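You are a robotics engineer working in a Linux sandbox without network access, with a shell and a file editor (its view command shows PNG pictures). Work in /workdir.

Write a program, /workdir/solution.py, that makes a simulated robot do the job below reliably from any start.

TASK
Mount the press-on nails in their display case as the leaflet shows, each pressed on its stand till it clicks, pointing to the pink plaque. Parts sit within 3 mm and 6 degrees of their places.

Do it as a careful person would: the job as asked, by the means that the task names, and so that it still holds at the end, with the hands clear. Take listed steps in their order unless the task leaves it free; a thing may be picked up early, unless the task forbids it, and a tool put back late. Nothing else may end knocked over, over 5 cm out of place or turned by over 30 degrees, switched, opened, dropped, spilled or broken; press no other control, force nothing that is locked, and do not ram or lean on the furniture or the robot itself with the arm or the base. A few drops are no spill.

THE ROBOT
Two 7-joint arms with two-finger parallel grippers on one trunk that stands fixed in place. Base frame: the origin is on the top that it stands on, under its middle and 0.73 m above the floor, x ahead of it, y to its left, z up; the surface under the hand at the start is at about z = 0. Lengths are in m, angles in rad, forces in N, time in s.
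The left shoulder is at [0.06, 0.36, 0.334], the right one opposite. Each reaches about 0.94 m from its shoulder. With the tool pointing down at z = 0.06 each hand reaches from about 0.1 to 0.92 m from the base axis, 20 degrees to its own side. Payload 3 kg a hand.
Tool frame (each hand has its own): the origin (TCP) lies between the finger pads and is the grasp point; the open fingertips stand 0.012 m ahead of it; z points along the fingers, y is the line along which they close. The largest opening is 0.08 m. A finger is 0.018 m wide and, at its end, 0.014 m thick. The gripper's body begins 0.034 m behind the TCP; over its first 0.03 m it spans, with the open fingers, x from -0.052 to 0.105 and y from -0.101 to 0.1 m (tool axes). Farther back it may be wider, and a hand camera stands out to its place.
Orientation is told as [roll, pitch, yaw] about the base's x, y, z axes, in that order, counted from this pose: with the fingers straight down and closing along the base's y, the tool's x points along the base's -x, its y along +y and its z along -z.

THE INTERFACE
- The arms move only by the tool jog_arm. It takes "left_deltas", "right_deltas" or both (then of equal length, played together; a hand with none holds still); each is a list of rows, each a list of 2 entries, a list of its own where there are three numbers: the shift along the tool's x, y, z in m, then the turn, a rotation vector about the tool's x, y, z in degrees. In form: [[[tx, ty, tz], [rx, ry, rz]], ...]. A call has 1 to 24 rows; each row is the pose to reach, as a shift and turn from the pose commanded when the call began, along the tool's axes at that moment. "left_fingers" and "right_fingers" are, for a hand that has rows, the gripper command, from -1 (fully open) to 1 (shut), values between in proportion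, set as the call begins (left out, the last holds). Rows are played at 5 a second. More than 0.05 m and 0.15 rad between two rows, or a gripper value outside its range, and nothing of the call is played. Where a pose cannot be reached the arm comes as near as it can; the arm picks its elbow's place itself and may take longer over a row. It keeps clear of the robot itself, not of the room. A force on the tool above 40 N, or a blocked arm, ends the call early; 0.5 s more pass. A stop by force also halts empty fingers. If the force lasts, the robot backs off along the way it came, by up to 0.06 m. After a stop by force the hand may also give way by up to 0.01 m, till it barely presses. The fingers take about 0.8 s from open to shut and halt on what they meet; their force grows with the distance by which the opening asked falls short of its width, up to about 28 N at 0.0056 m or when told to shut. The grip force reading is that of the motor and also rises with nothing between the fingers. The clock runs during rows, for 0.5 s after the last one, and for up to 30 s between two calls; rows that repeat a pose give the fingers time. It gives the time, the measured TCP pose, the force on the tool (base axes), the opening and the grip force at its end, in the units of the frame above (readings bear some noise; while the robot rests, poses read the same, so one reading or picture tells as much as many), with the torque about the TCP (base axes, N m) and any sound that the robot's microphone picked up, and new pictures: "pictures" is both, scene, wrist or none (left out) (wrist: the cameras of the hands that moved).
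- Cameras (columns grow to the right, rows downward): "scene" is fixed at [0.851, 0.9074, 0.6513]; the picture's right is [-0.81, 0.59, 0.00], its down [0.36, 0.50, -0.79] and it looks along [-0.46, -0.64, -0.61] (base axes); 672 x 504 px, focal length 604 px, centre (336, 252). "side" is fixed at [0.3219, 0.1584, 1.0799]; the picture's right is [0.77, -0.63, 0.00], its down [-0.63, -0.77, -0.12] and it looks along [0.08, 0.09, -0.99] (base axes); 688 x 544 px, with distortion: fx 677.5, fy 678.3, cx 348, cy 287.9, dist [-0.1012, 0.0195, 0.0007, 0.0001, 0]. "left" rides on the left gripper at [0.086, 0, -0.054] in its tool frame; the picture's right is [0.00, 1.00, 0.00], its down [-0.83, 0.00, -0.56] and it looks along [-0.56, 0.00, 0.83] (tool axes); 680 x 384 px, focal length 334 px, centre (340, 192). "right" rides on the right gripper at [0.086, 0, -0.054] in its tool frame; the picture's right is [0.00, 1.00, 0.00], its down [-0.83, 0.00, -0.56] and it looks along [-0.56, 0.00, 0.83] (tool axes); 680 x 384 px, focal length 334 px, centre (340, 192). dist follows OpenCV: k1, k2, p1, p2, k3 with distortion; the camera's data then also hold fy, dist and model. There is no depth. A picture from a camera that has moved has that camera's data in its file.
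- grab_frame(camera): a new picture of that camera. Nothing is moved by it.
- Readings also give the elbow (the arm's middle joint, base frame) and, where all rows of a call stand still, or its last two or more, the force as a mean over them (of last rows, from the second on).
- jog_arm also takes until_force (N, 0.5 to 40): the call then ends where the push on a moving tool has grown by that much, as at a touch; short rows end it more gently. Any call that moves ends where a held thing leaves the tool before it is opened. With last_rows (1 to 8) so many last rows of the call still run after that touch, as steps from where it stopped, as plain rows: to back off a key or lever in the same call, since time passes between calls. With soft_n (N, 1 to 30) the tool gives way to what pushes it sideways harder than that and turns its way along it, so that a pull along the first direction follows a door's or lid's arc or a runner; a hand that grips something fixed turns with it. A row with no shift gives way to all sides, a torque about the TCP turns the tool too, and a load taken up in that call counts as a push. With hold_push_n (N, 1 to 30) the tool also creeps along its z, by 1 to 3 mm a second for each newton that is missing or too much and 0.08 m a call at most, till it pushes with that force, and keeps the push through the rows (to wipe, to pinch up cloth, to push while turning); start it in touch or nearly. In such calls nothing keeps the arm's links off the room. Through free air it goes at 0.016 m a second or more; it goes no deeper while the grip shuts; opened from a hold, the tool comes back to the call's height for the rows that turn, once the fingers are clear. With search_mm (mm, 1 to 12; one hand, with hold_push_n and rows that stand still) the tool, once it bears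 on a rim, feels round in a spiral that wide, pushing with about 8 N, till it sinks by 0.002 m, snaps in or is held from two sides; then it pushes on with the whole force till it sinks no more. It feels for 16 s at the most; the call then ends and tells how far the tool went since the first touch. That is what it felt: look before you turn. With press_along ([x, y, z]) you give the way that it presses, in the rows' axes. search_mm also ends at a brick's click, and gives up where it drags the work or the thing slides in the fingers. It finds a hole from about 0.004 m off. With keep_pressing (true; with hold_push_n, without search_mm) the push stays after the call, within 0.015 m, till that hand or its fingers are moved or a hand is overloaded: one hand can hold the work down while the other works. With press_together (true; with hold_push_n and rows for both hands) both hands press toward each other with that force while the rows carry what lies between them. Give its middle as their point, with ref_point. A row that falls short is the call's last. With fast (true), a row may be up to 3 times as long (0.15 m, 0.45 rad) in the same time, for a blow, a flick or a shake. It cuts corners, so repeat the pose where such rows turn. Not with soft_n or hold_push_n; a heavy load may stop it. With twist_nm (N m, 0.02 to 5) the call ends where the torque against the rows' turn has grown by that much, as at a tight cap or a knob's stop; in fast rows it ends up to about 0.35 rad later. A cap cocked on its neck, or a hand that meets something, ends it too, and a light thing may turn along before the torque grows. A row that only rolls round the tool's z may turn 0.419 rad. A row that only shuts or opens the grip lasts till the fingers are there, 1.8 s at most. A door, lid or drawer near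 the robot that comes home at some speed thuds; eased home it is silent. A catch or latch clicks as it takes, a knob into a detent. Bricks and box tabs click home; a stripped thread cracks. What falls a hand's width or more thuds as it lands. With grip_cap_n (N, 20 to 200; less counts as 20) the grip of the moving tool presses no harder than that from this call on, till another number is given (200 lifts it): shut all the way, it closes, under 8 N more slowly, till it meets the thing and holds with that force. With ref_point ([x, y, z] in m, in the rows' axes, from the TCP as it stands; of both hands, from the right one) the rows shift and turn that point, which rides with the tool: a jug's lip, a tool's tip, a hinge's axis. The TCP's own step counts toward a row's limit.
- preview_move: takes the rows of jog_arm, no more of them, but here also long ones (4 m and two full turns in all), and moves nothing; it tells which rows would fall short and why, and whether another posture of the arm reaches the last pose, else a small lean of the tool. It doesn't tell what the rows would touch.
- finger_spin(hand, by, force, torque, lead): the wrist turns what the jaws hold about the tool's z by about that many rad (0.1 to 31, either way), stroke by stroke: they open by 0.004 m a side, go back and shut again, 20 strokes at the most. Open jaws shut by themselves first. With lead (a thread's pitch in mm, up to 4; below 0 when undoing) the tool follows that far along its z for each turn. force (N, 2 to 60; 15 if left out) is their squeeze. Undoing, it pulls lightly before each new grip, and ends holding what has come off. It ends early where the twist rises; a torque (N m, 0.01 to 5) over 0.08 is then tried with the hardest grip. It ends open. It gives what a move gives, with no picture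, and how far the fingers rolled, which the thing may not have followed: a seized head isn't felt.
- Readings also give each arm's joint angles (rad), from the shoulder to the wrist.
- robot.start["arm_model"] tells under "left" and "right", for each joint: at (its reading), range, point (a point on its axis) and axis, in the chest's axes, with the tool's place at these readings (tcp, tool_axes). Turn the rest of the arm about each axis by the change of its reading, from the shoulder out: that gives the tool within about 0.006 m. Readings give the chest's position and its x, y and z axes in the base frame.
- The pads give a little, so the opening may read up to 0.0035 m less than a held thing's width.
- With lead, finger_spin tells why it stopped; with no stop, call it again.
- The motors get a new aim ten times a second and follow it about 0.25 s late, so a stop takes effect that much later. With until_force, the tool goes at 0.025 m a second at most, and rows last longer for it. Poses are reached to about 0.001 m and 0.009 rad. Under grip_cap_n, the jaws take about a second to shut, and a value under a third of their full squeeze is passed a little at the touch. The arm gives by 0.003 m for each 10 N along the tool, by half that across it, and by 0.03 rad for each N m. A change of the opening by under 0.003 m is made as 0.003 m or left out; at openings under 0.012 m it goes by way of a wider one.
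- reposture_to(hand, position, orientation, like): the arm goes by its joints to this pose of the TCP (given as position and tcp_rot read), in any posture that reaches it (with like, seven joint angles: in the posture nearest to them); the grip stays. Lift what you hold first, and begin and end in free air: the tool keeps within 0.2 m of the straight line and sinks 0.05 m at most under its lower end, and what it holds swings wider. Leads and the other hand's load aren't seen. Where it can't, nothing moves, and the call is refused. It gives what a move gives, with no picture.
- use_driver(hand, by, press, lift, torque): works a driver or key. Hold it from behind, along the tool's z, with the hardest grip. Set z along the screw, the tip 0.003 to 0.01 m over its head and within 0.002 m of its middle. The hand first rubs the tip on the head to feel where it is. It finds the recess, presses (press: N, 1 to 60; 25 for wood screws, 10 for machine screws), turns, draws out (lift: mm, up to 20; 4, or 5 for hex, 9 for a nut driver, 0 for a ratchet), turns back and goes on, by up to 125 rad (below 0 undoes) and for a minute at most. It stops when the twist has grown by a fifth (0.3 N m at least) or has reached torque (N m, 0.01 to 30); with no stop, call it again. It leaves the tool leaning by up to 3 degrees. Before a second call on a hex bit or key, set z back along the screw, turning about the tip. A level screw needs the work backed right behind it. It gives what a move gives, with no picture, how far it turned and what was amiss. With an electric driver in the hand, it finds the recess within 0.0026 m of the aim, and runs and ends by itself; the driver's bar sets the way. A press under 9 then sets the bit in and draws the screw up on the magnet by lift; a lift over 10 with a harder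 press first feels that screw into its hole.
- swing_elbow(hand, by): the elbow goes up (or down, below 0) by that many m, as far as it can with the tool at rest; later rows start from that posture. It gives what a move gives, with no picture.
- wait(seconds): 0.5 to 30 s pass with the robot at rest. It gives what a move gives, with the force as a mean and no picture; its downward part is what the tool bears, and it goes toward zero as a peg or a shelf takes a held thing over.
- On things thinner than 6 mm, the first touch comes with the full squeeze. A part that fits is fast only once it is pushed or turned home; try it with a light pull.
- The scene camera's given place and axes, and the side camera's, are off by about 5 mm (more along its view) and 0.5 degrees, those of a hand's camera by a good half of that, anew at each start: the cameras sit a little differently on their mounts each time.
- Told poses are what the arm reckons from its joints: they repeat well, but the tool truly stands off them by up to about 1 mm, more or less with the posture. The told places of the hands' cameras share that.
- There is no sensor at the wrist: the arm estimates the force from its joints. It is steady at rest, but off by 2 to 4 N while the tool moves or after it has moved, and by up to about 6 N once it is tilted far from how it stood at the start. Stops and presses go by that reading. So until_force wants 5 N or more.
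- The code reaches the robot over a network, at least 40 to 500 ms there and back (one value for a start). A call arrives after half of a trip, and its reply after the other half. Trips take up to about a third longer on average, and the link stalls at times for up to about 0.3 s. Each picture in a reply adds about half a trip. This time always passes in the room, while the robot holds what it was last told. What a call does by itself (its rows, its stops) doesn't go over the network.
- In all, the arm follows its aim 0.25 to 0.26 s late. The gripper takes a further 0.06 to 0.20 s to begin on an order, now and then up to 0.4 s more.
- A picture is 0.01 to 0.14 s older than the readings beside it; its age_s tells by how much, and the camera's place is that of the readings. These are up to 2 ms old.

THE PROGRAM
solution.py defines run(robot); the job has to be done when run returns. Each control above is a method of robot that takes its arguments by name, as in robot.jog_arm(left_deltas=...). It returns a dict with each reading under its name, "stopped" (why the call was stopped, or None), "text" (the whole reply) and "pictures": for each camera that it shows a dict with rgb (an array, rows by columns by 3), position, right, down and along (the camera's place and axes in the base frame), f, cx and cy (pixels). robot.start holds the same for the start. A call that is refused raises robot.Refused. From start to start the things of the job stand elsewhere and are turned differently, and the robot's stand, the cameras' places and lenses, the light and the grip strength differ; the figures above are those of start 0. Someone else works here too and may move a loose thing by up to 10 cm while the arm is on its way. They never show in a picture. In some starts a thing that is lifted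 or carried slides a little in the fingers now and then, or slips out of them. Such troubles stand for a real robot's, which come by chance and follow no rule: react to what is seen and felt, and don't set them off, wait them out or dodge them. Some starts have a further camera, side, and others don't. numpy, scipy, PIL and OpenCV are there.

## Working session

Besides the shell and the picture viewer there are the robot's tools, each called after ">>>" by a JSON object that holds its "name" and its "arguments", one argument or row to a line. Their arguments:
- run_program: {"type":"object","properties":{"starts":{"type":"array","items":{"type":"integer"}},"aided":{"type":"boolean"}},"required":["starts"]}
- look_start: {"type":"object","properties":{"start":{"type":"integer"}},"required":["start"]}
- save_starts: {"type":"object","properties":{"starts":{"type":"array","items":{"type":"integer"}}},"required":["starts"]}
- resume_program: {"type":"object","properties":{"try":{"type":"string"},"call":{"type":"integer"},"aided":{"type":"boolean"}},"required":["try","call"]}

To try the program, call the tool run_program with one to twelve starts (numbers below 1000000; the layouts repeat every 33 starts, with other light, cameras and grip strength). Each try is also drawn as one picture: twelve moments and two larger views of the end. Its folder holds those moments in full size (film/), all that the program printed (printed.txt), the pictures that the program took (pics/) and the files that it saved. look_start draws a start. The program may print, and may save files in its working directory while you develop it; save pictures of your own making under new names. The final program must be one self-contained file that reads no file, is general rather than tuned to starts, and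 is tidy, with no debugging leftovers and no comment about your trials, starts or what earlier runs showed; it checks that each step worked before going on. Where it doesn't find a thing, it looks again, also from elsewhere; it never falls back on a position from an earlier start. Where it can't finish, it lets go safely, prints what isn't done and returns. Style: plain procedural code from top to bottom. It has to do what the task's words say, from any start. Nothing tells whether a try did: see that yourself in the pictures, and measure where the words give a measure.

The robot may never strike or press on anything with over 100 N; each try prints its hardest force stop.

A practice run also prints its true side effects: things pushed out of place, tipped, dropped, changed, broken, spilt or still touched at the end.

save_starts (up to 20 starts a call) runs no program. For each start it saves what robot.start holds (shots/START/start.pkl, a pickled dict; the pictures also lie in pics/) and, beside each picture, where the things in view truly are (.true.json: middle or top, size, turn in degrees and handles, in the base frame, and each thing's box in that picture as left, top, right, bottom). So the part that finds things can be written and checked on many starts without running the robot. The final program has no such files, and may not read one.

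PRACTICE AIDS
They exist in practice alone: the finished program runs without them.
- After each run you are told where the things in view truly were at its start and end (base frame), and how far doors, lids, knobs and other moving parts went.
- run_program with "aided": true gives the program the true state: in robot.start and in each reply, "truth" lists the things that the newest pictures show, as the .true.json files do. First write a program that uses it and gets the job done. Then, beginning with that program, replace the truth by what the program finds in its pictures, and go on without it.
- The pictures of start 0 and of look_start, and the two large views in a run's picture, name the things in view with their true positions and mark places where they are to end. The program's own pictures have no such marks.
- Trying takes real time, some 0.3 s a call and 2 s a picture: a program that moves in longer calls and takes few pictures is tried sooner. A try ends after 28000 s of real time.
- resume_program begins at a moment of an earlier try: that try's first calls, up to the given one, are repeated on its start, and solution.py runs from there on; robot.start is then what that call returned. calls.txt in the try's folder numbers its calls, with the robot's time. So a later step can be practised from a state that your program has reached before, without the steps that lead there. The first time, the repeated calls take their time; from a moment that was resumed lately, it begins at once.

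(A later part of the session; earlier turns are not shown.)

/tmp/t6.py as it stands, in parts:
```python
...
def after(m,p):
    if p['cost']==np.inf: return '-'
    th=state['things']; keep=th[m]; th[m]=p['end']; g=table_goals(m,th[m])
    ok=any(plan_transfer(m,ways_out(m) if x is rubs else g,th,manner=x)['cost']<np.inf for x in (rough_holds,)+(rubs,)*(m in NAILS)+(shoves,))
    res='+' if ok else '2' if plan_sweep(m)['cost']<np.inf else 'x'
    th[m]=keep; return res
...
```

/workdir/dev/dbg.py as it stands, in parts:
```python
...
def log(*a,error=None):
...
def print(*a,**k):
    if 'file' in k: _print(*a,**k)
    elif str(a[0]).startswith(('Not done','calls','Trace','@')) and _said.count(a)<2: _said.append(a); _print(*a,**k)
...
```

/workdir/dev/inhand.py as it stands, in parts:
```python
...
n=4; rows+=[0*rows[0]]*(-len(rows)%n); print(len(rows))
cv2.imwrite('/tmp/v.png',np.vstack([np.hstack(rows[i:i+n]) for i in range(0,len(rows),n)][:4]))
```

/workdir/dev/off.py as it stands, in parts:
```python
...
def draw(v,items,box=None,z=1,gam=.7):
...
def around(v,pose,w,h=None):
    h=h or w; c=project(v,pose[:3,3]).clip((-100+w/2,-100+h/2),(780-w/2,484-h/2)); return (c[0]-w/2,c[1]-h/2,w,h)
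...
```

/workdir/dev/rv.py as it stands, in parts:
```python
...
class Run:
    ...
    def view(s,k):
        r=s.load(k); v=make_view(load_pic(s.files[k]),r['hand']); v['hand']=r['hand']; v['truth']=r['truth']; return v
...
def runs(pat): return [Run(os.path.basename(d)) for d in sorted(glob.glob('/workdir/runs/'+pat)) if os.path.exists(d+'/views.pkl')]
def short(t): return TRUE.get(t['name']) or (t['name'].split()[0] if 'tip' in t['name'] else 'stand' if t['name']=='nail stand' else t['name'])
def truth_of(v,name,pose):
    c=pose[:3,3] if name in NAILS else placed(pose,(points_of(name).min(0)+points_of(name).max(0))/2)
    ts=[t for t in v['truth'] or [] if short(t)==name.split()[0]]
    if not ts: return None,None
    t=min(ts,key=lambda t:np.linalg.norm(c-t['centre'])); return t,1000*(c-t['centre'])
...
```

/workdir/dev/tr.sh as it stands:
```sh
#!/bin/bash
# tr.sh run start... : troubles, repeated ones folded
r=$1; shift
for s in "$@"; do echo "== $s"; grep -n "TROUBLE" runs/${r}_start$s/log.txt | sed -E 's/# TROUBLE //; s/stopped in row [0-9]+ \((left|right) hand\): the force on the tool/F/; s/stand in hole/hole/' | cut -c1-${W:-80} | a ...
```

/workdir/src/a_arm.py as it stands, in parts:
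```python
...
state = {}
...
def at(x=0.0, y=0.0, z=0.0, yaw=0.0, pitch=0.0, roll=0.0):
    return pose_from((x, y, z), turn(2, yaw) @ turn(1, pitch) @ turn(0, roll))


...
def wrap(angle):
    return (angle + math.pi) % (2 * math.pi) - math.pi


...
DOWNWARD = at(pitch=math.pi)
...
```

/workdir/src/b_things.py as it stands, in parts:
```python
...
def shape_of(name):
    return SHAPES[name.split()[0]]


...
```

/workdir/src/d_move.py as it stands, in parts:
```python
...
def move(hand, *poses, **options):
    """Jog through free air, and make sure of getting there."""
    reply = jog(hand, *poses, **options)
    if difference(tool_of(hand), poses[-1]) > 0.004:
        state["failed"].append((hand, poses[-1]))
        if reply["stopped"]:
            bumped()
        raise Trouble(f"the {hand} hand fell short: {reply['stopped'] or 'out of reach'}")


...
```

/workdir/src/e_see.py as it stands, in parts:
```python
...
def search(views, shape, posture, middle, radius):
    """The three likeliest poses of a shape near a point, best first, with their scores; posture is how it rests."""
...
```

>>> {"name": "run_program", "arguments": {
  "starts": [1030,1032,1033,1034,1035,1038,1041,1045,1047,1050,1053,1055],
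  "aided": true
}}

```text
start 1030: the program ran to its end; ended at 2127 s after 1174 calls; force stops 0; side effects: none; picture: runs/066_start1030/film.png
truly, at the start (base frame, m): nail display base middle [0.325, 0.171, 0.011], turned -135.0 degrees; nail stand middle [0.449, 0.081, 0.023], turned 114.0 degrees; nail stand middle [0.273, 0.378, 0.023], turned 35.0 degrees; nail stand middle [0.311, 0.024, 0.023], turned 9.0 degrees; nail stand middle [0.248, 0.221, 0.023], turned 1.0 degrees; nail stand middle [0.238, 0.325, 0.023], turned -152.0 degrees; clear cover middle [0.486, 0.208, 0.034], turned -137.0 degrees; red nail tip middle [0.223, -0.046, 0.03], turned -124.0 degrees; blue nail tip middle [0.114, -0.047, 0.03], turned -124.0 degrees; white nail tip middle [0.162, 0.017, 0.03], turned 56.0 degrees; purple nail tip middle [0.201, -0.085, 0.03], turned 56.0 degrees; green nail tip middle [0.136, -0.014, 0.031], turned -124.0 degrees; leaflet middle [0.627, -0.019, 0.133], turned -134.0 degrees
truly, at the end (base frame, m): nail display base middle [0.325, 0.171, 0.011], turned -135.0 degrees; nail stand middle [0.326, 0.171, 0.037], turned 34.0 degrees; nail stand middle [0.271, 0.117, 0.037], turned -100.0 degrees; nail stand middle [0.352, 0.198, 0.037], turned 9.0 degrees; nail stand middle [0.379, 0.225, 0.037], turned -47.0 degrees; nail stand middle [0.298, 0.144, 0.037], turned 126.0 degrees; clear cover middle [0.58, 0.283, 0.034], turned 74.0 degrees; red nail tip middle [0.378, 0.226, 0.058], turned -135.0 degrees; blue nail tip middle [0.351, 0.2, 0.058], turned -134.0 degrees; white nail tip middle [0.325, 0.172, 0.058], turned -134.0 degrees; purple nail tip middle [0.383, -0.032, 0.003], turned 94.0 degrees;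 green nail tip middle [0.467, 0.113, 0.003], turned -166.0 degrees; leaflet middle [0.627, -0.019, 0.133], turned -134.0 degrees; nail drying block middle [0.182, -0.086, 0.016], turned -100.0 degrees
@skipped purple
@skipped green
calls 1174 pics 299 real 2072 cpu 199

start 1032: the program ran to its end; ended at 2346 s after 1294 calls; force stops 1, the hardest at 40 N; side effects: none; picture: runs/066_start1032/film.png
truly, at the start (base frame, m): nail display base middle [0.325, -0.249, 0.011], turned -44.0 degrees; nail stand middle [0.233, -0.089, 0.023], turned 157.0 degrees; nail stand middle [0.079, -0.046, 0.023], turned -63.0 degrees; nail stand middle [0.293, -0.423, 0.023], turned -162.0 degrees; nail stand middle [0.384, -0.191, 0.023], turned 81.0 degrees; nail stand middle [0.352, -0.106, 0.023], turned 143.0 degrees; clear cover middle [0.153, -0.266, 0.034], turned -56.0 degrees; red nail tip middle [0.504, -0.326, 0.03], turned -43.0 degrees; blue nail tip middle [0.487, -0.434, 0.03], turned -43.0 degrees; white nail tip middle [0.431, -0.377, 0.03], turned 137.0 degrees; purple nail tip middle [0.538, -0.353, 0.03], turned 137.0 degrees; green nail tip middle [0.458, -0.407, 0.031], turned -43.0 degrees; leaflet middle [0.65, -0.076, 0.133], turned -44.0 degrees; nail drying block middle [0.494, -0.369, 0.016], turned -43.0 degrees; nail polish bottle middle [1.036, -0.301, 0.037], turned -59.0 degrees
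truly, at the end (base frame, m): nail display base middle [0.325, -0.249, 0.011], turned -44.0 degrees; nail stand middle [0.271, -0.196, 0.037], turned 9.0 degrees; nail stand middle [0.384, -0.299, 0.039], turned -15.0 degrees; nail stand middle [0.352, -0.276, 0.037], turned 167.0 degrees; nail stand middle [0.298, -0.223, 0.037], turned -84.0 degrees; nail stand middle [0.326, -0.249, 0.037], turned -159.0 degrees; clear cover middle [0.669, -0.426, 0.034], turned 45.0 degrees; red nail tip middle [0.587, -0.3, 0.003], turned 94.0 degrees; blue nail tip middle [0.297, -0.224, 0.058], turned -42.0 degrees; white nail tip middle [0.325, -0.251, 0.058], turned -44.0 degrees; purple nail tip middle [0.351, -0.278, 0.058], turned -46.0 degrees; green nail tip middle [0.406, -0.158, 0.009], turned -62.0 degrees; nail drying block middle [0.47, -0.094, 0.016], turned -48.0 degrees; nail polish bottle middle [0.371, 0.414, 0.037], turned -41.0 degrees; nail polish bottle middle [0.265, 0.47, 0.037], turned -37.0 degrees; skin lotion bottle middle [0.209, 0.576, 0.07], turned -59.0 degrees
@skipped red
@skipped green
calls 1294 pics 340 real 2282 cpu 218

start 1033: the program ran to its end; ended at 2706 s after 1389 calls; force stops 0; side effects: none; picture: runs/066_start1033/film.png
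truly, at the start (base frame, m): nail display base middle [0.335, 0.227, 0.011], turned -142.0 degrees; nail stand middle [0.38, 0.43, 0.023], turned -101.0 degrees; nail stand middle [0.422, 0.347, 0.023], turned 30.0 degrees; nail stand middle [0.538, 0.453, 0.023], turned 38.0 degrees; nail stand middle [0.589, 0.326, 0.023], turned -153.0 degrees; nail stand middle [0.484, 0.084, 0.023], turned -94.0 degrees; clear cover middle [0.63, 0.277, 0.034], turned -132.0 degrees; red nail tip middle [0.301, -0.035, 0.03], turned -120.0 degrees; blue nail tip middle [0.192, -0.043, 0.03], turned -120.0 degrees; white nail tip middle [0.236, 0.024, 0.03], turned 60.0 degrees; purple nail tip middle [0.282, -0.075, 0.03], turned 60.0 degrees; green nail tip middle [0.212, -0.009, 0.031], turned -120.0 degrees; leaflet middle [0.591, -0.036, 0.133], turned -144.0 degrees
truly, at the end (base frame, m): nail display base middle [0.334, 0.227, 0.011], turned -142.0 degrees; nail stand middle [0.334, 0.227, 0.037], turned -109.0 degrees; nail stand middle [0.394, 0.274, 0.037], turned 174.0 degrees; nail stand middle [0.274, 0.18, 0.037], turned 27.0 degrees; nail stand middle [0.304, 0.204, 0.037], turned 44.0 degrees; nail stand middle [0.364, 0.251, 0.037], turned -40.0 degrees; clear cover middle [0.632, 0.275, 0.034], turned -131.0 degrees; red nail tip middle [0.393, 0.275, 0.058], turned -144.0 degrees; blue nail tip middle [0.363, 0.252, 0.058], turned -140.0 degrees; white nail tip middle [0.333, 0.229, 0.058], turned -141.0 degrees; purple nail tip middle [0.303, 0.205, 0.058], turned -142.0 degrees; green nail tip middle [0.273, 0.181, 0.058], turned -143.0 degrees; nail drying block middle [0.262, -0.037, 0.016], turned -123.0 degrees; leaflet middle [0.593, -0.039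, 0.133], turned -143.0 degrees
calls 1389 pics 334 real 2510 cpu 192

start 1034: the program ran to its end; ended at 1561 s after 838 calls; force stops 0; side effects: none; picture: runs/066_start1034/film.png
truly, at the start (base frame, m): nail display base middle [0.232, -0.148, 0.011], turned -77.0 degrees; nail stand middle [0.293, -0.415, 0.023], turned -27.0 degrees; nail stand middle [0.331, 0.018, 0.023], turned 30.0 degrees; nail stand middle [0.439, -0.096, 0.023], turned 106.0 degrees; nail stand middle [0.379, -0.309, 0.023], turned 164.0 degrees; nail stand middle [0.388, -0.24, 0.023], turned 121.0 degrees; clear cover middle [0.552, -0.237, 0.034], turned -43.0 degrees; red nail tip middle [0.46, -0.396, 0.03], turned -61.0 degrees; blue nail tip middle [0.412, -0.494, 0.03], turned -61.0 degrees; white nail tip middle [0.376, -0.423, 0.03], turned 119.0 degrees; purple nail tip middle [0.485, -0.432, 0.03], turned 119.0 degrees; green nail tip middle [0.393, -0.459, 0.031], turned -61.0 degrees; leaflet middle [0.652, -0.049, 0.133], turned -40.0 degrees; nail drying block middle [0.438, -0.434, 0.016], turned -61.0 degrees
truly, at the end (base frame, m): nail display base middle [0.261, -0.119, 0.011], turned -64.0 degrees; nail stand middle [0.294, -0.188, 0.037], turned -136.0 degrees; nail stand middle [0.229, -0.051, 0.037], turned 42.0 degrees; nail stand middle [0.244, -0.085, 0.037], turned 159.0 degrees; nail stand middle [0.277, -0.154, 0.037], turned 114.0 degrees; nail stand middle [0.261, -0.119, 0.037], turned -8.0 degrees; clear cover middle [0.692, -0.395, 0.034], turned -43.0 degrees; red nail tip middle [0.227, -0.051, 0.058], turned -66.0 degrees; blue nail tip middle [0.243, -0.086, 0.058], turned -64.0 degrees; white nail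 tip middle [0.259, -0.12, 0.058], turned -65.0 degrees; purple nail tip middle [0.276, -0.154, 0.058], turned -67.0 degrees; green nail tip middle [0.292, -0.189, 0.058], turned -64.0 degrees; nail drying block middle [0.442, -0.432, 0.016], turned -60.0 degrees; leaflet middle [0.652, -0.049, 0.133], turned -40.0 degrees
calls 838 pics 220 real 1638 cpu 139

start 1035: the program ran to its end; ended at 1464 s after 771 calls; force stops 2, the hardest at 51 N; side effects: none; picture: runs/066_start1035/film.png
truly, at the start (base frame, m): nail display base middle [0.398, 0.62, 0.011], turned 175.0 degrees; nail stand middle [0.219, 0.361, 0.023], turned 152.0 degrees; nail stand middle [0.226, 0.427, 0.023], turned 16.0 degrees; nail stand middle [0.508, 0.242, 0.023], turned 175.0 degrees; nail stand middle [0.344, 0.448, 0.023], turned -110.0 degrees; nail stand middle [0.454, 0.081, 0.023], turned 54.0 degrees; clear cover middle [0.348, 0.243, 0.034], turned -107.0 degrees; red nail tip middle [0.304, 0.031, 0.03], turned -136.0 degrees; blue nail tip middle [0.197, 0.052, 0.03], turned -136.0 degrees; white nail tip middle [0.257, 0.105, 0.03], turned 44.0 degrees; purple nail tip middle [0.275, -0.002, 0.03], turned 44.0 degrees; green nail tip middle [0.225, 0.08, 0.031], turned -136.0 degrees; leaflet middle [0.576, -0.017, 0.133], turned -127.0 degrees; nail drying block middle [0.262, 0.043, 0.016], turned -136.0 degrees
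truly, at the end (base frame, m): nail display base middle [0.398, 0.62, 0.011], turned 175.0 degrees; nail stand middle [0.322, 0.627, 0.037], turned -119.0 degrees; nail stand middle [0.36, 0.623, 0.037], turned 116.0 degrees; nail stand middle [0.473, 0.613, 0.037], turned 55.0 degrees; nail stand middle [0.398, 0.62, 0.037], turned 7.0 degrees; nail stand middle [0.435, 0.616, 0.037], turned -56.0 degrees; clear cover middle [0.348, 0.243, 0.034], turned -107.0 degrees; red nail tip middle [0.474, 0.615, 0.058], turned 175.0 degrees; blue nail tip middle [0.436, 0.618, 0.058], turned 172.0 degrees; white nail tip middle [0.398, 0.622, 0.058], turned 174.0 degrees; purple nail tip middle [0.36, 0.625, 0.058], turned 173.0 degrees; green nail tip middle [0.322, 0.628, 0.058], turned 175.0 degrees; nail polish bottle middle [0.265, -0.4, 0.037], turned -149.0 degrees; nail polish bottle middle [0.209, -0.506, 0.037], turned -128.0 degrees
calls 771 pics 189 real 1516 cpu 100

start 1038: the program ran to its end; ended at 1726 s after 943 calls; force stops 1, the hardest at 40 N; side effects: none; picture: runs/066_start1038/film.png
truly, at the start (base frame, m): nail display base middle [0.365, -0.272, 0.011], turned 24.0 degrees; nail stand middle [0.202, -0.326, 0.023], turned -154.0 degrees; nail stand middle [0.205, -0.083, 0.023], turned -158.0 degrees; nail stand middle [0.512, -0.201, 0.023], turned -75.0 degrees; nail stand middle [0.153, -0.167, 0.023], turned -20.0 degrees; nail stand middle [0.124, -0.237, 0.023], turned -74.0 degrees; clear cover middle [0.304, -0.118, 0.034], turned 56.0 degrees; red nail tip middle [0.575, -0.303, 0.03], turned -35.0 degrees; blue nail tip middle [0.574, -0.413, 0.03], turned -35.0 degrees; white nail tip middle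 [0.511, -0.364, 0.03], turned 145.0 degrees; purple nail tip middle [0.613, -0.326, 0.03], turned 145.0 degrees; green nail tip middle [0.542, -0.39, 0.031], turned -35.0 degrees; leaflet middle [0.579, 0.036, 0.133], turned -36.0 degrees; nail drying block middle [0.571, -0.347, 0.016], turned -35.0 degrees
truly, at the end (base frame, m): nail display base middle [0.39, -0.237, 0.011], turned 51.0 degrees; nail stand middle [0.414, -0.208, 0.037], turned -148.0 degrees; nail stand middle [0.39, -0.238, 0.037], turned -76.0 degrees; nail stand middle [0.342, -0.296, 0.037], turned -154.0 degrees; nail stand middle [0.366, -0.267, 0.037], turned 0.0 degrees; nail stand middle [0.438, -0.178, 0.037], turned -95.0 degrees; clear cover middle [0.304, -0.118, 0.034], turned 56.0 degrees; red nail tip middle [0.343, -0.297, 0.058], turned 51.0 degrees; blue nail tip middle [0.368, -0.268, 0.058], turned 50.0 degrees; white nail tip middle [0.391, -0.239, 0.058], turned 51.0 degrees; purple nail tip middle [0.416, -0.209, 0.058], turned 54.0 degrees; green nail tip middle [0.476, -0.154, 0.004], turned 57.0 degrees; leaflet middle [0.579, 0.036, 0.133], turned -36.0 degrees; nail drying block middle [0.571, -0.347, 0.016], turned -35.0 degrees; nail polish bottle middle [0.265, 0.47, 0.037], turned -37.0 degrees; skin lotion bottle middle [0.208, 0.576, 0.07], turned -59.0 degrees
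@skipped purple
@skipped green
calls 943 pics 247 real 1767 cpu 140

start 1041: the program ran to its end; ended at 1228 s after 632 calls; force stops 0; side effects: none; picture: runs/066_start1041/film.png
truly, at the start (base frame, m): nail display base middle [0.253, -0.256, 0.011], turned 134.0 degrees; nail stand middle [0.414, -0.22, 0.023], turned -145.0 degrees; nail stand middle [0.331, -0.213, 0.023], turned -21.0 degrees; nail stand middle [0.218, -0.401, 0.023], turned 120.0 degrees; nail stand middle [0.027, -0.183, 0.023], turned 121.0 degrees; nail stand middle [0.2, -0.05, 0.023], turned -9.0 degrees; clear cover middle [0.538, -0.205, 0.034], turned -36.0 degrees; red nail tip middle [0.485, -0.333, 0.03], turned -55.0 degrees; blue nail tip middle [0.447, -0.436, 0.03], turned -55.0 degrees; white nail tip middle [0.404, -0.368, 0.03], turned 125.0 degrees; purple nail tip middle [0.513, -0.367, 0.03], turned 125.0 degrees; green nail tip middle [0.424, -0.403, 0.031], turned -55.0 degrees; leaflet middle [0.585, -0.008, 0.133], turned -47.0 degrees; nail drying block middle [0.466, -0.373, 0.016], turned -55.0 degrees
truly, at the end (base frame, m): nail display base middle [0.257, -0.169, 0.011], turned 110.0 degrees; nail stand middle [0.27, -0.204, 0.037], turned -62.0 degrees; nail stand middle [0.283, -0.24, 0.037], turned -144.0 degrees; nail stand middle [0.23, -0.097, 0.037], turned -115.0 degrees; nail stand middle [0.244, -0.133, 0.037], turned -19.0 degrees; nail stand middle [0.257, -0.169, 0.037], turned 176.0 degrees; clear cover middle [0.538, -0.205, 0.034], turned -36.0 degrees; red nail tip middle [0.285, -0.24, 0.058], turned 113.0 degrees; blue nail tip middle [0.272, -0.203, 0.058], turned 112.0 degrees; white nail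 tip middle [0.256, -0.202, 0.025], turned 148.0 degrees; purple nail tip middle [0.513, -0.367, 0.03], turned 125.0 degrees; green nail tip middle [0.424, -0.403, 0.031], turned -55.0 degrees; nail polish bottle middle [0.371, 0.414, 0.037], turned -41.0 degrees; nail polish bottle middle [0.265, 0.47, 0.037], turned -37.0 degrees; skin lotion bottle middle [0.208, 0.576, 0.07], turned -59.0 degrees; nail drying block middle [0.466, -0.373, 0.016], turned -55.0 degrees
Not done: white nail, purple nail, green nail
calls 632 pics 163 real 1376 cpu 156

start 1045: the program ran to its end; ended at 1765 s after 872 calls; force stops 0; side effects: none; picture: runs/066_start1045/film.png
truly, at the start (base frame, m): nail display base middle [0.283, -0.225, 0.011], turned 139.0 degrees; nail stand middle [0.128, -0.172, 0.023], turned -17.0 degrees; nail stand middle [0.273, -0.362, 0.023], turned -130.0 degrees; nail stand middle [0.461, -0.381, 0.023], turned 53.0 degrees; nail stand middle [0.03, -0.142, 0.023], turned -7.0 degrees; nail stand middle [0.223, -0.047, 0.023], turned -143.0 degrees; clear cover middle [0.385, -0.078, 0.034], turned -167.0 degrees; red nail tip middle [0.577, -0.267, 0.03], turned -42.0 degrees; blue nail tip middle [0.563, -0.376, 0.03], turned -42.0 degrees; white nail tip middle [0.506, -0.32, 0.03], turned 138.0 degrees; purple nail tip middle [0.612, -0.294, 0.03], turned 138.0 degrees; green nail tip middle [0.533, -0.349, 0.031], turned -42.0 degrees; leaflet middle [0.617, 0.026, 0.133], turned -44.0 degrees; nail drying block middle [0.568, -0.31, 0.016], turned -42.0 degrees
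truly, at the end (base frame, m): nail display base middle [0.325, -0.224, 0.011], turned 138.0 degrees; nail stand middle [0.353, -0.249, 0.037], turned -103.0 degrees; nail stand middle [0.296, -0.199, 0.037], turned -37.0 degrees; nail stand middle [0.381, -0.274, 0.037], turned 70.0 degrees; nail stand middle [0.268, -0.174, 0.037], turned -118.0 degrees; nail stand middle [0.325, -0.224, 0.037], turned 60.0 degrees; clear cover middle [0.385, -0.078, 0.034], turned -167.0 degrees; red nail tip middle [0.383, -0.272, 0.058], turned 138.0 degrees; blue nail tip middle [0.377, -0.286, 0.025], turned -130.0 degrees; white nail tip middle [0.327, -0.222, 0.058], turned 138.0 degrees; purple nail tip middle [0.297, -0.197, 0.058], turned 141.0 degrees; green nail tip middle [0.269, -0.172, 0.058], turned 140.0 degrees; nail drying block middle [0.565, -0.313, 0.016], turned -41.0 degrees; leaflet middle [0.617, 0.026, 0.133], turned -44.0 degrees
@skipped blue
calls 872 pics 224 real 1775 cpu 121

start 1047: the program ran to its end; ended at 2406 s after 1241 calls; force stops 0; side effects: none; picture: runs/066_start1047/film.png
truly, at the start (base frame, m): nail display base middle [0.359, 0.228, 0.011], turned -125.0 degrees; nail stand middle [0.373, 0.504, 0.023], turned 95.0 degrees; nail stand middle [0.531, 0.46, 0.023], turned 62.0 degrees; nail stand middle [0.243, 0.263, 0.023], turned -2.0 degrees; nail stand middle [0.449, 0.465, 0.023], turned -140.0 degrees; nail stand middle [0.487, 0.361, 0.023], turned -150.0 degrees; clear cover middle [0.552, 0.242, 0.034], turned 35.0 degrees; red nail tip middle [0.235, 0.037, 0.03], turned -147.0 degrees; blue nail tip middle [0.134, 0.079, 0.03], turned -147.0 degrees; white nail tip middle [0.203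, 0.119, 0.03], turned 33.0 degrees; purple nail tip middle [0.2, 0.01, 0.03], turned 33.0 degrees; green nail tip middle [0.167, 0.1, 0.031], turned -147.0 degrees; leaflet middle [0.593, 0.022, 0.133], turned -130.0 degrees
truly, at the end (base frame, m): nail display base middle [0.359, 0.228, 0.011], turned -125.0 degrees; nail stand middle [0.338, 0.196, 0.037], turned 0.0 degrees; nail stand middle [0.315, 0.166, 0.037], turned -93.0 degrees; nail stand middle [0.381, 0.258, 0.037], turned 65.0 degrees; nail stand middle [0.359, 0.228, 0.037], turned -145.0 degrees; nail stand middle [0.403, 0.29, 0.037], turned 30.0 degrees; clear cover middle [0.58, 0.397, 0.034], turned -115.0 degrees; red nail tip middle [0.401, 0.291, 0.058], turned -125.0 degrees; blue nail tip middle [0.382, 0.273, 0.024], turned 62.0 degrees; white nail tip middle [0.357, 0.229, 0.058], turned -126.0 degrees; purple nail tip middle [0.271, 0.188, 0.003], turned -89.0 degrees; green nail tip middle [0.209, 0.141, 0.028], turned -156.0 degrees; nail drying block middle [0.219, 0.087, 0.016], turned -166.0 degrees; leaflet middle [0.594, 0.02, 0.133], turned -130.0 degrees; nail polish bottle middle [0.301, -0.435, 0.037], turned -149.0 degrees; nail polish bottle middle [0.244, -0.541, 0.037], turned -128.0 degrees
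@skipped blue
@skipped purple
@skipped green
calls 1241 pics 351 real 2275 cpu 256

start 1050: the program ran to its end; ended at 1771 s after 955 calls; force stops 0; side effects: none; picture: runs/066_start1050/film.png
truly, at the start (base frame, m): nail display base middle [0.298, 0.289, 0.011], turned -155.0 degrees; nail stand middle [0.371, 0.608, 0.023], turned -14.0 degrees; nail stand middle [0.611, 0.53, 0.023], turned 4.0 degrees; nail stand middle [0.48, 0.631, 0.023], turned 170.0 degrees; nail stand middle [0.464, 0.396, 0.023], turned -124.0 degrees; nail stand middle [0.46, 0.57, 0.023], turned 53.0 degrees; clear cover middle [0.465, 0.226, 0.034], turned 76.0 degrees; red nail tip middle [0.234, 0.089, 0.03], turned -121.0 degrees; blue nail tip middle [0.125, 0.082, 0.03], turned -121.0 degrees; white nail tip middle [0.169, 0.149, 0.03], turned 59.0 degrees; purple nail tip middle [0.214, 0.049, 0.03], turned 59.0 degrees; green nail tip middle [0.145, 0.116, 0.031], turned -121.0 degrees; leaflet middle [0.606, -0.018, 0.133], turned -133.0 degrees
truly, at the end (base frame, m): nail display base middle [0.327, 0.262, 0.011], turned -142.0 degrees; nail stand middle [0.327, 0.262, 0.037], turned -108.0 degrees; nail stand middle [0.297, 0.238, 0.037], turned -133.0 degrees; nail stand middle [0.267, 0.215, 0.037], turned 88.0 degrees; nail stand middle [0.386, 0.309, 0.037], turned 168.0 degrees; nail stand middle [0.357, 0.285, 0.037], turned -58.0 degrees; clear cover middle [0.553, 0.48, 0.034], turned -104.0 degrees; red nail tip middle [0.385, 0.31, 0.058], turned -139.0 degrees; blue nail tip middle [0.356, 0.287, 0.058], turned -140.0 degrees; white nail tip middle [0.354, 0.256, 0.024], turned -159.0 degrees; purple nail tip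 middle [0.296, 0.239, 0.058], turned -142.0 degrees; green nail tip middle [0.266, 0.217, 0.058], turned -139.0 degrees; nail drying block middle [0.19, 0.09, 0.016], turned -121.0 degrees; leaflet middle [0.606, -0.018, 0.133], turned -133.0 degrees
@skipped white
calls 955 pics 269 real 1911 cpu 231

start 1053: the program ran to its end; ended at 1428 s after 726 calls; force stops 0; side effects: none; picture: runs/066_start1053/film.png
truly, at the start (base frame, m): nail display base middle [0.312, 0.002, 0.011], turned -77.0 degrees; nail stand middle [0.299, -0.174, 0.023], turned 78.0 degrees; nail stand middle [0.226, -0.154, 0.023], turned 4.0 degrees; nail stand middle [0.123, -0.154, 0.023], turned -104.0 degrees; nail stand middle [0.104, 0.0, 0.023], turned -84.0 degrees; nail stand middle [0.167, -0.225, 0.023], turned 169.0 degrees; clear cover middle [0.496, -0.188, 0.034], turned 137.0 degrees; red nail tip middle [0.51, -0.344, 0.03], turned -50.0 degrees; blue nail tip middle [0.481, -0.449, 0.03], turned -50.0 degrees; white nail tip middle [0.432, -0.386, 0.03], turned 130.0 degrees; purple nail tip middle [0.541, -0.375, 0.03], turned 130.0 degrees; green nail tip middle [0.455, -0.418, 0.031], turned -50.0 degrees; nail drying block middle [0.495, -0.385, 0.016], turned -50.0 degrees; leaflet middle [0.688, -0.016, 0.133], turned -50.0 degrees
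truly, at the end (base frame, m): nail display base middle [0.312, 0.002, 0.011], turned -77.0 degrees; nail stand middle [0.303, 0.039, 0.037], turned -130.0 degrees; nail stand middle [0.295, 0.076, 0.037], turned -165.0 degrees; nail stand middle [0.312, 0.002, 0.037], turned -61.0 degrees; nail stand middle [0.329, -0.072, 0.037], turned -117.0 degrees; nail stand middle [0.32, -0.036, 0.037], turned 17.0 degrees; clear cover middle [0.497, -0.142, 0.034], turned -43.0 degrees; red nail tip middle [0.294, 0.076, 0.058], turned -78.0 degrees; blue nail tip middle [0.301, 0.039, 0.058], turned -77.0 degrees; white nail tip middle [0.31, 0.002, 0.058], turned -76.0 degrees; purple nail tip middle [0.319, -0.036, 0.058], turned -76.0 degrees; green nail tip middle [0.327, -0.072, 0.058], turned -76.0 degrees; nail polish bottle middle [0.371, 0.414, 0.037], turned -41.0 degrees; nail polish bottle middle [0.265, 0.47, 0.037], turned -37.0 degrees; leaflet middle [0.688, -0.016, 0.133], turned -50.0 degrees; skin lotion bottle middle [0.208, 0.576, 0.07], turned -59.0 degrees
calls 726 pics 183 real 1479 cpu 104

start 1055: the program ran to its end; ended at 1757 s after 884 calls; force stops 1, the hardest at 40 N; side effects: none; picture: runs/066_start1055/film.png
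truly, at the start (base frame, m): nail display base middle [0.349, 0.226, 0.011], turned 41.0 degrees; nail stand middle [0.489, 0.343, 0.023], turned -16.0 degrees; nail stand middle [0.247, 0.304, 0.023], turned -47.0 degrees; nail stand middle [0.379, 0.403, 0.023], turned 137.0 degrees; nail stand middle [0.353, 0.335, 0.023], turned -42.0 degrees; nail stand middle [0.456, 0.218, 0.023], turned -38.0 degrees; clear cover middle [0.482, 0.078, 0.034], turned 27.0 degrees; red nail tip middle [0.269, -0.055, 0.03], turned -148.0 degrees; blue nail tip middle [0.17, -0.011, 0.03], turned -148.0 degrees; white nail tip middle [0.239, 0.028, 0.03], turned 32.0 degrees; purple nail tip middle [0.234, -0.081, 0.03], turned 32.0 degrees; green nail tip middle [0.204, 0.01, 0.031], turned -148.0 degrees; leaflet middle [0.635, -0.033, 0.133], turned -136.0 degrees
truly, at the end (base frame, m): nail display base middle [0.349, 0.226, 0.011], turned 41.0 degrees; nail stand middle [0.377, 0.251, 0.037], turned 40.0 degrees; nail stand middle [0.35, 0.226, 0.037], turned 6.0 degrees; nail stand middle [0.406, 0.276, 0.037], turned -172.0 degrees; nail stand middle [0.292, 0.176, 0.037], turned 124.0 degrees; nail stand middle [0.321, 0.202, 0.037], turned 117.0 degrees; clear cover middle [0.482, 0.078, 0.034], turned 27.0 degrees; red nail tip middle [0.293, 0.175, 0.058], turned 42.0 degrees; blue nail tip middle [0.322, 0.2, 0.058], turned 41.0 degrees; white nail tip middle [0.351, 0.225, 0.058], turned 41.0 degrees; purple nail tip middle [0.379, 0.249, 0.058], turned 44.0 degrees; green nail tip middle [0.377, 0.265, 0.026], turned -106.0 degrees; nail drying block middle [0.232, -0.036, 0.016], turned -149.0 degrees; nail polish bottle middle [0.265, -0.47, 0.037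], turned -149.0 degrees; leaflet middle [0.635, -0.033, 0.133], turned -136.0 degrees; nail polish bottle middle [0.209, -0.576, 0.037], turned -128.0 degrees
@skipped green
calls 884 pics 212 real 1727 cpu 106
```

```bash
cd /workdir; W=62 M=1000 dev/tr.sh 066 1030 1032 1038 1041 1045 1047 1050 1055 | sed -E 's/(red|blue|white|purple|green) nail the/\1:/g; s/hand fell short/short/g'
```

```text
== 1030
328:red: red slipped out (test) | 460:blue: blue slipped out (test) | 531:blue: red isn't in its place | 631:blue: fingers didn't get the blue | 745:white: white slipped out (test) | 1106:purple: purple isn't where it was | 1464:skipped purple | 1545:green: green slipped out (test) | 1663:green: stand 4 isn't in its place | 1845:green: left short: F changed by as much | 2086:skipped green 
== 1032
325:red: red slipped out (test) | 360:red: left short: out of reach | 368:red: red isn't where it was x2 | 530:red: fingers didn't get the red x5 | 752:skipped red | 796:blue: blue slipped out (test) | 914:blue: cover slipped out of the fingers | 1333:white: white slipped out (test) | 1483:white: white isn't in its place | 1555:purple: purple slipped out (test) | 1830:green: green slipped out (test) | 1910:green: right short: F changed by as muc x3 | 1970:green: green slipped out of the fingers | 2204:green: green isn't where it was | 2294:green: right short: F changed by as muc | 2295:skipped green 
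== 1038
347:red: red slipped out (test) | 539:red: red isn't in its place | 609:blue: blue slipped out (test) | 754:white: white slipped out of the fingers | 814:white: white slipped out (test) | 877:white: white doesn't go in x2 | 1006:white: white isn't in its place | 1071:purple: purple slipped out (test) | 1102:purple: purple isn't where it was | 1159:purple: purple doesn't go in x2 | 1297:green: green slipped out (test) | 1343:green: right short: F changed by as muc x6 | 1693:green: green isn't in its place | 1718:green: purple isn't in its place | 1719:skipped purple | 1731:skipped green 
== 1041
91:hole 1 the base isn't where it was | 378:red: red slipped out (test) | 410:red: red isn't where it was | 562:red: red isn't in its place | 682:blue: blue slipped out (test) | 948:white: white slipped out (test) | 973:white: white is out of reach | 981:white nail can't find the white | 1019:white: white is out of reach x2 | 1084:white nail can't find the white  x3
== 1045
343:red: red slipped out (test) | 411:red: red isn't in its place | 536:blue: blue slipped out (test) | 615:blue: blue isn't where it was x5 | 836:blue: red isn't in its place | 892:blue: blue isn't where it was x2 | 922:skipped blue | 958:white: white slipped out (test) | 1126:white: white isn't in its place | 1193:purple: purple slipped out (test) | 1408:green: green slipped out (test) 
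== 1047
314:red: red slipped out (test) | 398:red: fingers didn't get the red | 677:red: red isn't in its place | 764:blue: blue slipped out (test) | 839:blue: blue isn't where it was x7 | 1175:skipped blue | 1227:white: white slipped out (test) | 1280:white: fingers didn't get the white | 1366:white: white is out of reach | 1596:purple: purple slipped out (test) | 1640:purple: right short: F changed by as mu x3 | 1775:purple: purple is out of reach x5 | 1896:skipped purple | 1938:green: fingers didn't get the green | 1971:green: green is out of reach | 2018:green: fingers didn't get the green | 2043:green: green is out of reach | 2109:green: fingers didn't get the green x2 | 2219:green: green is out of reach | 2285:green: fingers didn't get the green | 2309:green: green is out of reach | 2310:skipped green 
== 1050
360:red: red slipped out (test) | 575:blue: blue slipped out (test) | 892:white: white slipped out (test) | 987:white: white isn't in its place x2 | 1121:white: white is out of reach x3 | 1251:white nail can't find the white x2 | 1346:white: white is out of reach | 1347:skipped white | 1383:purple: purple slipped out (test) | 1485:purple: purple isn't in its place | 1568:green: green slipped out (test) 
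== 1055
330:red: red slipped out (test) | 430:red: red isn't in its place | 505:blue: blue slipped out (test) | 566:blue: blue doesn't go in x2 | 695:blue: blue isn't in its place | 781:white: white slipped out (test) | 998:white: white isn't in its place | 1065:purple: purple slipped out (test) | 1096:purple: purple isn't where it was | 1214:green: green slipped out (test) | 1245:green: right short: F changed by as muc x4 | 1465:green: green isn't where it was x4 | 1592:skipped green 
```

```bash
cd /workdir && cat > dev/e2.sh <<'E'
#!/bin/bash
# e2.sh run from to [max] : events between two log lines, on one line
grep -n -E "^# (plan|found|hand over|TROUBLE|carry cost inf${X:+|$X})" runs/$1/log.txt | awk -F: -v a=$2 -v b=$3 '$1>=a && $1<=b' | sed -E 's/:# / /; s/found (\S+) \| err/\1/; s/ tilt ([0-9]+) true tilt / T\1\//; s/ yaw / y/; s/plan //; s/cost //; s/lean //; s/(-?[0-9]+)\.[0-9]( |$)/\1\2/g; s/TROUBLE \S+ nail the//; s/hand over.*/HO/; s/right/R/; s/left/L/' | cut -c1-${W:-45} | head -${4:-30} | tr '\n' ';'; echo
E
chmod +x dev/e2.sh; dev/e2.sh 066_start1030 1080 1464 22; dev/e2.sh 066_start1030 1545 2086 30; dev/e2.sh 066_start1032 325 752 26
```

```text
1097 purple L 1 0.15;1106  purple isn't where it was;1114 rack -0 -1 -5 y-180 T0/0;1121 purple 0 0 0 y-175 T180/180;1134 purple L 5 -0.00;1141 purple L 3 0.15;1149 shoves purple L 8 0.30;1168 rack -0 -0 -5 y-180 T0/0;1175 purple -1 0 0 y179 T180/180;1188 purple L 2 -0.00;1220 purple -0 1 0 y-7 T180/180;1232 purple L 0 -0.00;1239 purple L 0 -0.00;1250 purple L 0 -0.00;1257 rubs purple L 0 -0.00;1276 purple -0 -0 -0 y175 T180/180;1288 purple L 0 -0.00;1299 purple L 0 -0.00;1306 purple L 0 -0.00;1317 purple L 0 -0.00;1324 purple L 0 -0.00;1335 purple L 0 -0.00;
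1545  green slipped out (test);1554 green -3 -4 -9 y39 T180/120;1566 green R 3 -0.00;1576 green R 6 0.15;1584 shoves green R 20 0.90;1604 green 0 1 -1 y-171 T180/150;1617 green L 6 -0.30;1625 shoves green L 12 0.90;1644 green -1 0 0 y175 T180/180;1663  stand 4 isn't in its place;1670 found stand 4 | err -0 0 -0 y0 T101/103;1677 found stand 4 | err -1 1 -1 y0 T102/103;1689 stand 4 L 0 -0.00;1721 found stand 4 | err 1 -0 -0 y0 T102/103;1732 stand 4 L 1 -0.42;1763 found stand 4 | err 0 -0 1 y0 T0/0;1774 stand 4 R 0 -0.00;1818 green R 7 -0.30;1825 green R 6 -0.15;1833 shoves green L 12 0.90;1845  L hand fell short: stopped in row 2 (le;1854 cover 0 -0 0 y-1 T0/0;1861 green 0 -0 -0 y-171 T180/180;1874 green L 6 -0.30;1880 green R 2 -0.15;1891 shoves green L 13 0.60;1913 green 0 -1 -1 y178 T180/150;1926 green L 6 0.30;1933 green R 6 0.15;1943 shoves green L 9 0.60;
325  red slipped out (test);334 red -0 -0 0 y0 T0/1;346 red L 3 0.15;360  L hand fell short: out of reach;362 red L 4 -0.30;368  red isn't where it was;378 rack -0 0 -5 y180 T0/0;385 red -0 -0 0 y2 T0/1;397 red L 3 -0.15;407  red isn't where it was;417 rack -0 0 -5 y180 T0/0;424 red -0 -0 0 y-0 T0/1;436 shoves red R 8 0.30;455 rack -0 -0 -5 y180 T0/0;462 red -2 -2 -5 y-3 T0/41;476 shoves red R 12 0.90;495 rack -0 0 -5 y-180 T0/0;502 red -0 0 5 y1 T0/45;515 red R 1 0.15;530  fingers didn't get the red;539 rack 0 0 -5 y-180 T0/0;546 red -0 -0 5 y1 T0/45;559 red R 1 0.15;574  fingers didn't get the red;583 rack 0 0 -5 y-180 T0/0;590 red -0 -0 5 y1 T0/45;
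```

```bash
cd /workdir/dev && cat > sh1.py <<'E'
from rv import *
for r in runs(sys.argv[1]):
    for i,l in enumerate(r.log):
        m=re.match(r'# plan shoves (\S+) (\S+) cost (\S+) lean (\S+)',l)
        if not m: continue
        j=next(j for j in range(i,len(r.log)) if re.match(r'\d+ picture',r.log[j]) and 'confirm '+m[1] in ' '.join(r.log[j:j+4])); k=int(r.log[j].split()[2])-1
        L=[x for x in r.log[j+1:j+12]]; L=L[:next((q for q,x in enumerate(L) if 'TROUBLE' in x or 'reposture' in x),12)+1]
        J=[x for x in L if ' jog_arm' in x]
        def tr(k): return next((t for t in r.recs[k]['truth'] or [] if short(t)==m[1]),None)
        a=next(tr(q) for q in range(k,0,-1) if tr(q)); b=next((tr(q) for q in range(k+1,len(r.recs)) if tr(q)),a)
        if any('TROUBLE' in x for x in L): print(r.d[-4:],i+1,m[1],'lean',m[4],'z%.0f'%(a['centre'][2]*1000),L[-1][22:62]); continue
        pos=lambda x:np.array(eval(re.search(r'-> \S+ (\[.*?\])',x)[1])); rot=eval(re.search(r'-> \S+ \[.*?\] (\[.*?\])',J[2])[1]); T=at(0,0,0,*rot[::-1])@DOWNWARD
        d=np.array(eval(re.search(r"deltas': \(\d+, (\[\[.*?\]\])",J[3])[1])[0]); w=T[:3,:3]@d; u=w/np.linalg.norm(w); q=round(wrap(rot[2]-math.atan2(u[1],u[0]))/1.57)%4
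        mv=np.array(b['centre'])-a['centre']
        print(r.d[-4:],i+1,m[1],'lean',m[4],'q',q,'w%.0f'%(1000*float(re.search(r' w (\S+)',J[2])[1])),'z%.0f>%.0f'%(a['centre'][2]*1000,b['centre'][2]*1000),'T%.0f>%.0f'%(a['tilt'],b['tilt']),'path %.0f/%.0f'%(1000*(pos(J[3])-pos(J[2]))@u,1000*np.linalg.norm(w)),'moved %.0f'%(1000*mv@u),'D'*('stopped' in J[2])+'S'*('stopped' in J[3]))
E
python3 sh1.py '066_*' | awk '{printf "%s | ",$0}' | sed 's/lean //g; s/path //g; s/moved //g' | cut -c1-6000
```

```text
1030 580 blue 0.30 q 1 w0 z7>3 T24>1 75/75 70  | 1030 770 white 0.90 q 1 w0 z13>13 T1>1 75/75 4  | 1030 822 white 0.90 q 1 w0 z13>13 T1>1 75/75 4  | 1030 874 white 0.90 q 1 w0 z13>13 T1>1 75/75 1  | 1030 927 white 0.90 q 1 w0 z13>13 T1>1 75/75 0  | 1030 979 white 0.90 q 1 w0 z13>13 T1>1 75/75 26  | 1030 1149 purple 0.30 q 0 w22 z13>13 T180>180 75/75 32  | 1030 1342 purple -0.00 q 0 w8 z3>3 T180>180 75/75 69  | 1030 1584 green 0.90 q 2 w22 z33>25 T120>150 21/22 1  | 1030 1625 green 0.90 q 2 w9 z25>24 T150>180 22/22 1  | 1030 1833 green 0.90 z24 he left hand fell short: stopped in row  | 1030 1891 green 0.60 q 1 w0 z24>25 T180>150 54/75 15 S | 1030 1943 green 0.60 q 1 w0 z25>25 T150>148 76/75 0  | 1030 1992 green 0.60 q 1 w0 z25>25 T148>146 75/75 8  | 1030 2053 green 0.90 q 3 w0 z25>3 T146>1 76/75 54  | 1032 436 red 0.30 q 0 w22 z13>8 T1>41 74/75 43  | 1032 476 red 0.90 q 1 w0 z8>8 T41>45 27/75 8 S | 1032 646 red 0.30 q 3 w0 z8>8 T45>45 74/75 0  | 1032 819 blue -0.00 q 0 w22 z24>3 T180>180 75/75 66  | 1032 856 blue 0.30 q 2 w9 z3>4 T180>169 13/22 7 S | 1032 987 blue 0.30 q 1 w0 z4>3 T170>180 75/75 59  | 1032 1363 white -0.00 q 1 w0 z3>3 T1>1 75/75 71  | 1032 1637 purple 0.30 q 3 w0 z3>3 T180>180 75/75 70  | 1032 2100 green 0.30 q 0 w8 z11>9 T143>121 19/75 12 S | 1032 2282 green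 -0.00 z9 he right hand fell short: stopped in row | 1033 632 red 0.30 q 2 w22 z19>18 T58>54 22/22 1  | 1033 673 red -0.00 q 0 w22 z18>3 T54>1 75/75 59  | 1033 1298 white 0.30 q 3 w0 z3>3 T180>180 75/75 62  | 1033 1654 purple 0.30 q 3 w0 z13>13 T180>180 44/75 30 S | 1033 2064 green -0.00 q 3 w0 z13>13 T180>180 67/67 56  | 1033 2192 green 0.30 q 3 w0 z3>3 T180>180 75/75 63  | 1034 672 white 0.30 q 2 w22 z13>4 T180>167 75/75 16  | 1034 719 white 0.30 q 3 w0 z4>3 T167>180 75/75 64  | 1034 1370 green 0.60 q 2 w22 z24>24 T1>1 23/23 9  | 1035 966 green -0.00 q 1 w0 z13>3 T1>180 75/75 55  | 1035 1016 green 0.30 q 2 w22 z3>3 T180>180 41/75 22 S | 1035 1145 green -0.00 q 2 w7 z3>3 T180>180 23/22 11  | 1038 369 red 0.30 q 1 w0 z13>5 T1>13 75/75 56  | 1038 632 blue 0.30 q 2 w22 z24>24 T1>1 23/22 14  | 1038 1399 green 0.90 q 3 w0 z24>24 T1>10 76/75 7  | 1038 1500 green 0.60 q 3 w0 z24>24 T1>2 9/75 4 S | 1038 1602 green 0.90 q 3 w0 z24>24 T1>8 75/75 37  | 1038 1734 green 0.60 q 1 w0 z3>3 T180>180 75/75 0  | 1041 706 blue -0.00 q 2 w9 z24>24 T180>180 23/22 14  | 1045 565 blue 0.30 q 3 w0 z24>25 T180>151 75/75 22  | 1045 709 blue 0.90 q 3 w0 z25>25 T151>154 75/75 0  | 1045 1215 purple 0.30 q 3 w0 z13>3 T180>180 75/75 56  | 1047 339 red 0.30 q 1 w0 z13>13 T180>180 18/75 9 S | 1047 427 red 0.30 q 1 w0 z13>9 T180>154 76/75 40  | 1047 498 red -0.00 q 3 w0 z9>3 T154>180 75/75 72  | 1047 789 blue 0.30 q 2 w22 z24>25 T180>164 22/22 3  | 1047 862 blue 0.30 q 2 w22 z25>25 T164>168 22/22 2  | 1047 925 blue 1.10 q 2 w22 z25>25 T168>169 22/23 3  | 1047 1062 blue 0.90 q 2 w22 z25>25 T169>170 22/22 2  | 1047 1178 blue 1.10 q 2 w22 z25>24 T170>172 23/23 4  | 1047 1311 white 0.30 q 3 w0 z13>13 T180>180 75/75 4  | 1047 1736 purple -0.00 q 1 w0 z3>3 T1>1 52/52 44  | 1047 2176 green -0.00 q 2 w8 z28>28 T73>76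 75/75 1  | 1050 384 red 0.30 q 1 w0 z13>13 T1>1 75/75 30  | 1050 651 blue 0.30 q 3 w0 z3>3 T180>180 75/75 69  | 1053 1095 green 0.30 q 3 w0 z13>3 T180>170 75/75 53  | 1053 1134 green -0.00 q 1 w0 z3>3 T170>180 75/75 67  | 1055 1339 green 0.30 q 2 w22 z24>24 T1>1 20/22 1 S | 1055 1419 green 1.10 q 1 w0 z24>24 T1>1 30/30 0  | 1055 1523 green 1.10 q 2 w22 z24>26 T1>16 23/23 4  | 
```

```bash
cd /workdir/dev && cat > nw1.py <<'E'
from rv import *
ims=[]
for r in runs('066_*'):
    seen=collections.Counter()
    for k,a in r.after.items():
        m=next((m for m in (re.search(r"the (red|blue|white|purple|green) isn't where",l) for l in a) if m),None)
        if not m: continue
        n=m[1]; seen[n]+=1
        if seen[n]>2 and seen[n]!=5: continue
        v=r.view(k); p=state['things'][n]; t,e=truth_of(v,n,p)
        im=draw(v,[(shape_of(n),p)],around(v,p,160),2); c=next(l for l in a if 'confirm' in l)
        cv2.putText(im,'%s %d %s %s T%s'%(r.d[-4:],k+1,c.split()[3],e.round() if t else '',t and round(t['tilt'])),(2,14),0,.45,(0,255,255),1); ims.append(im)
n=4; ims=ims[:16]; ims+=[0*ims[0]]*(-len(ims)%n)
cv2.imwrite('/tmp/v.png',np.vstack([np.hstack(ims[i:i+n]) for i in range(0,len(ims),n)]))
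E
python3 nw1.py
```

```text
(no output)
```

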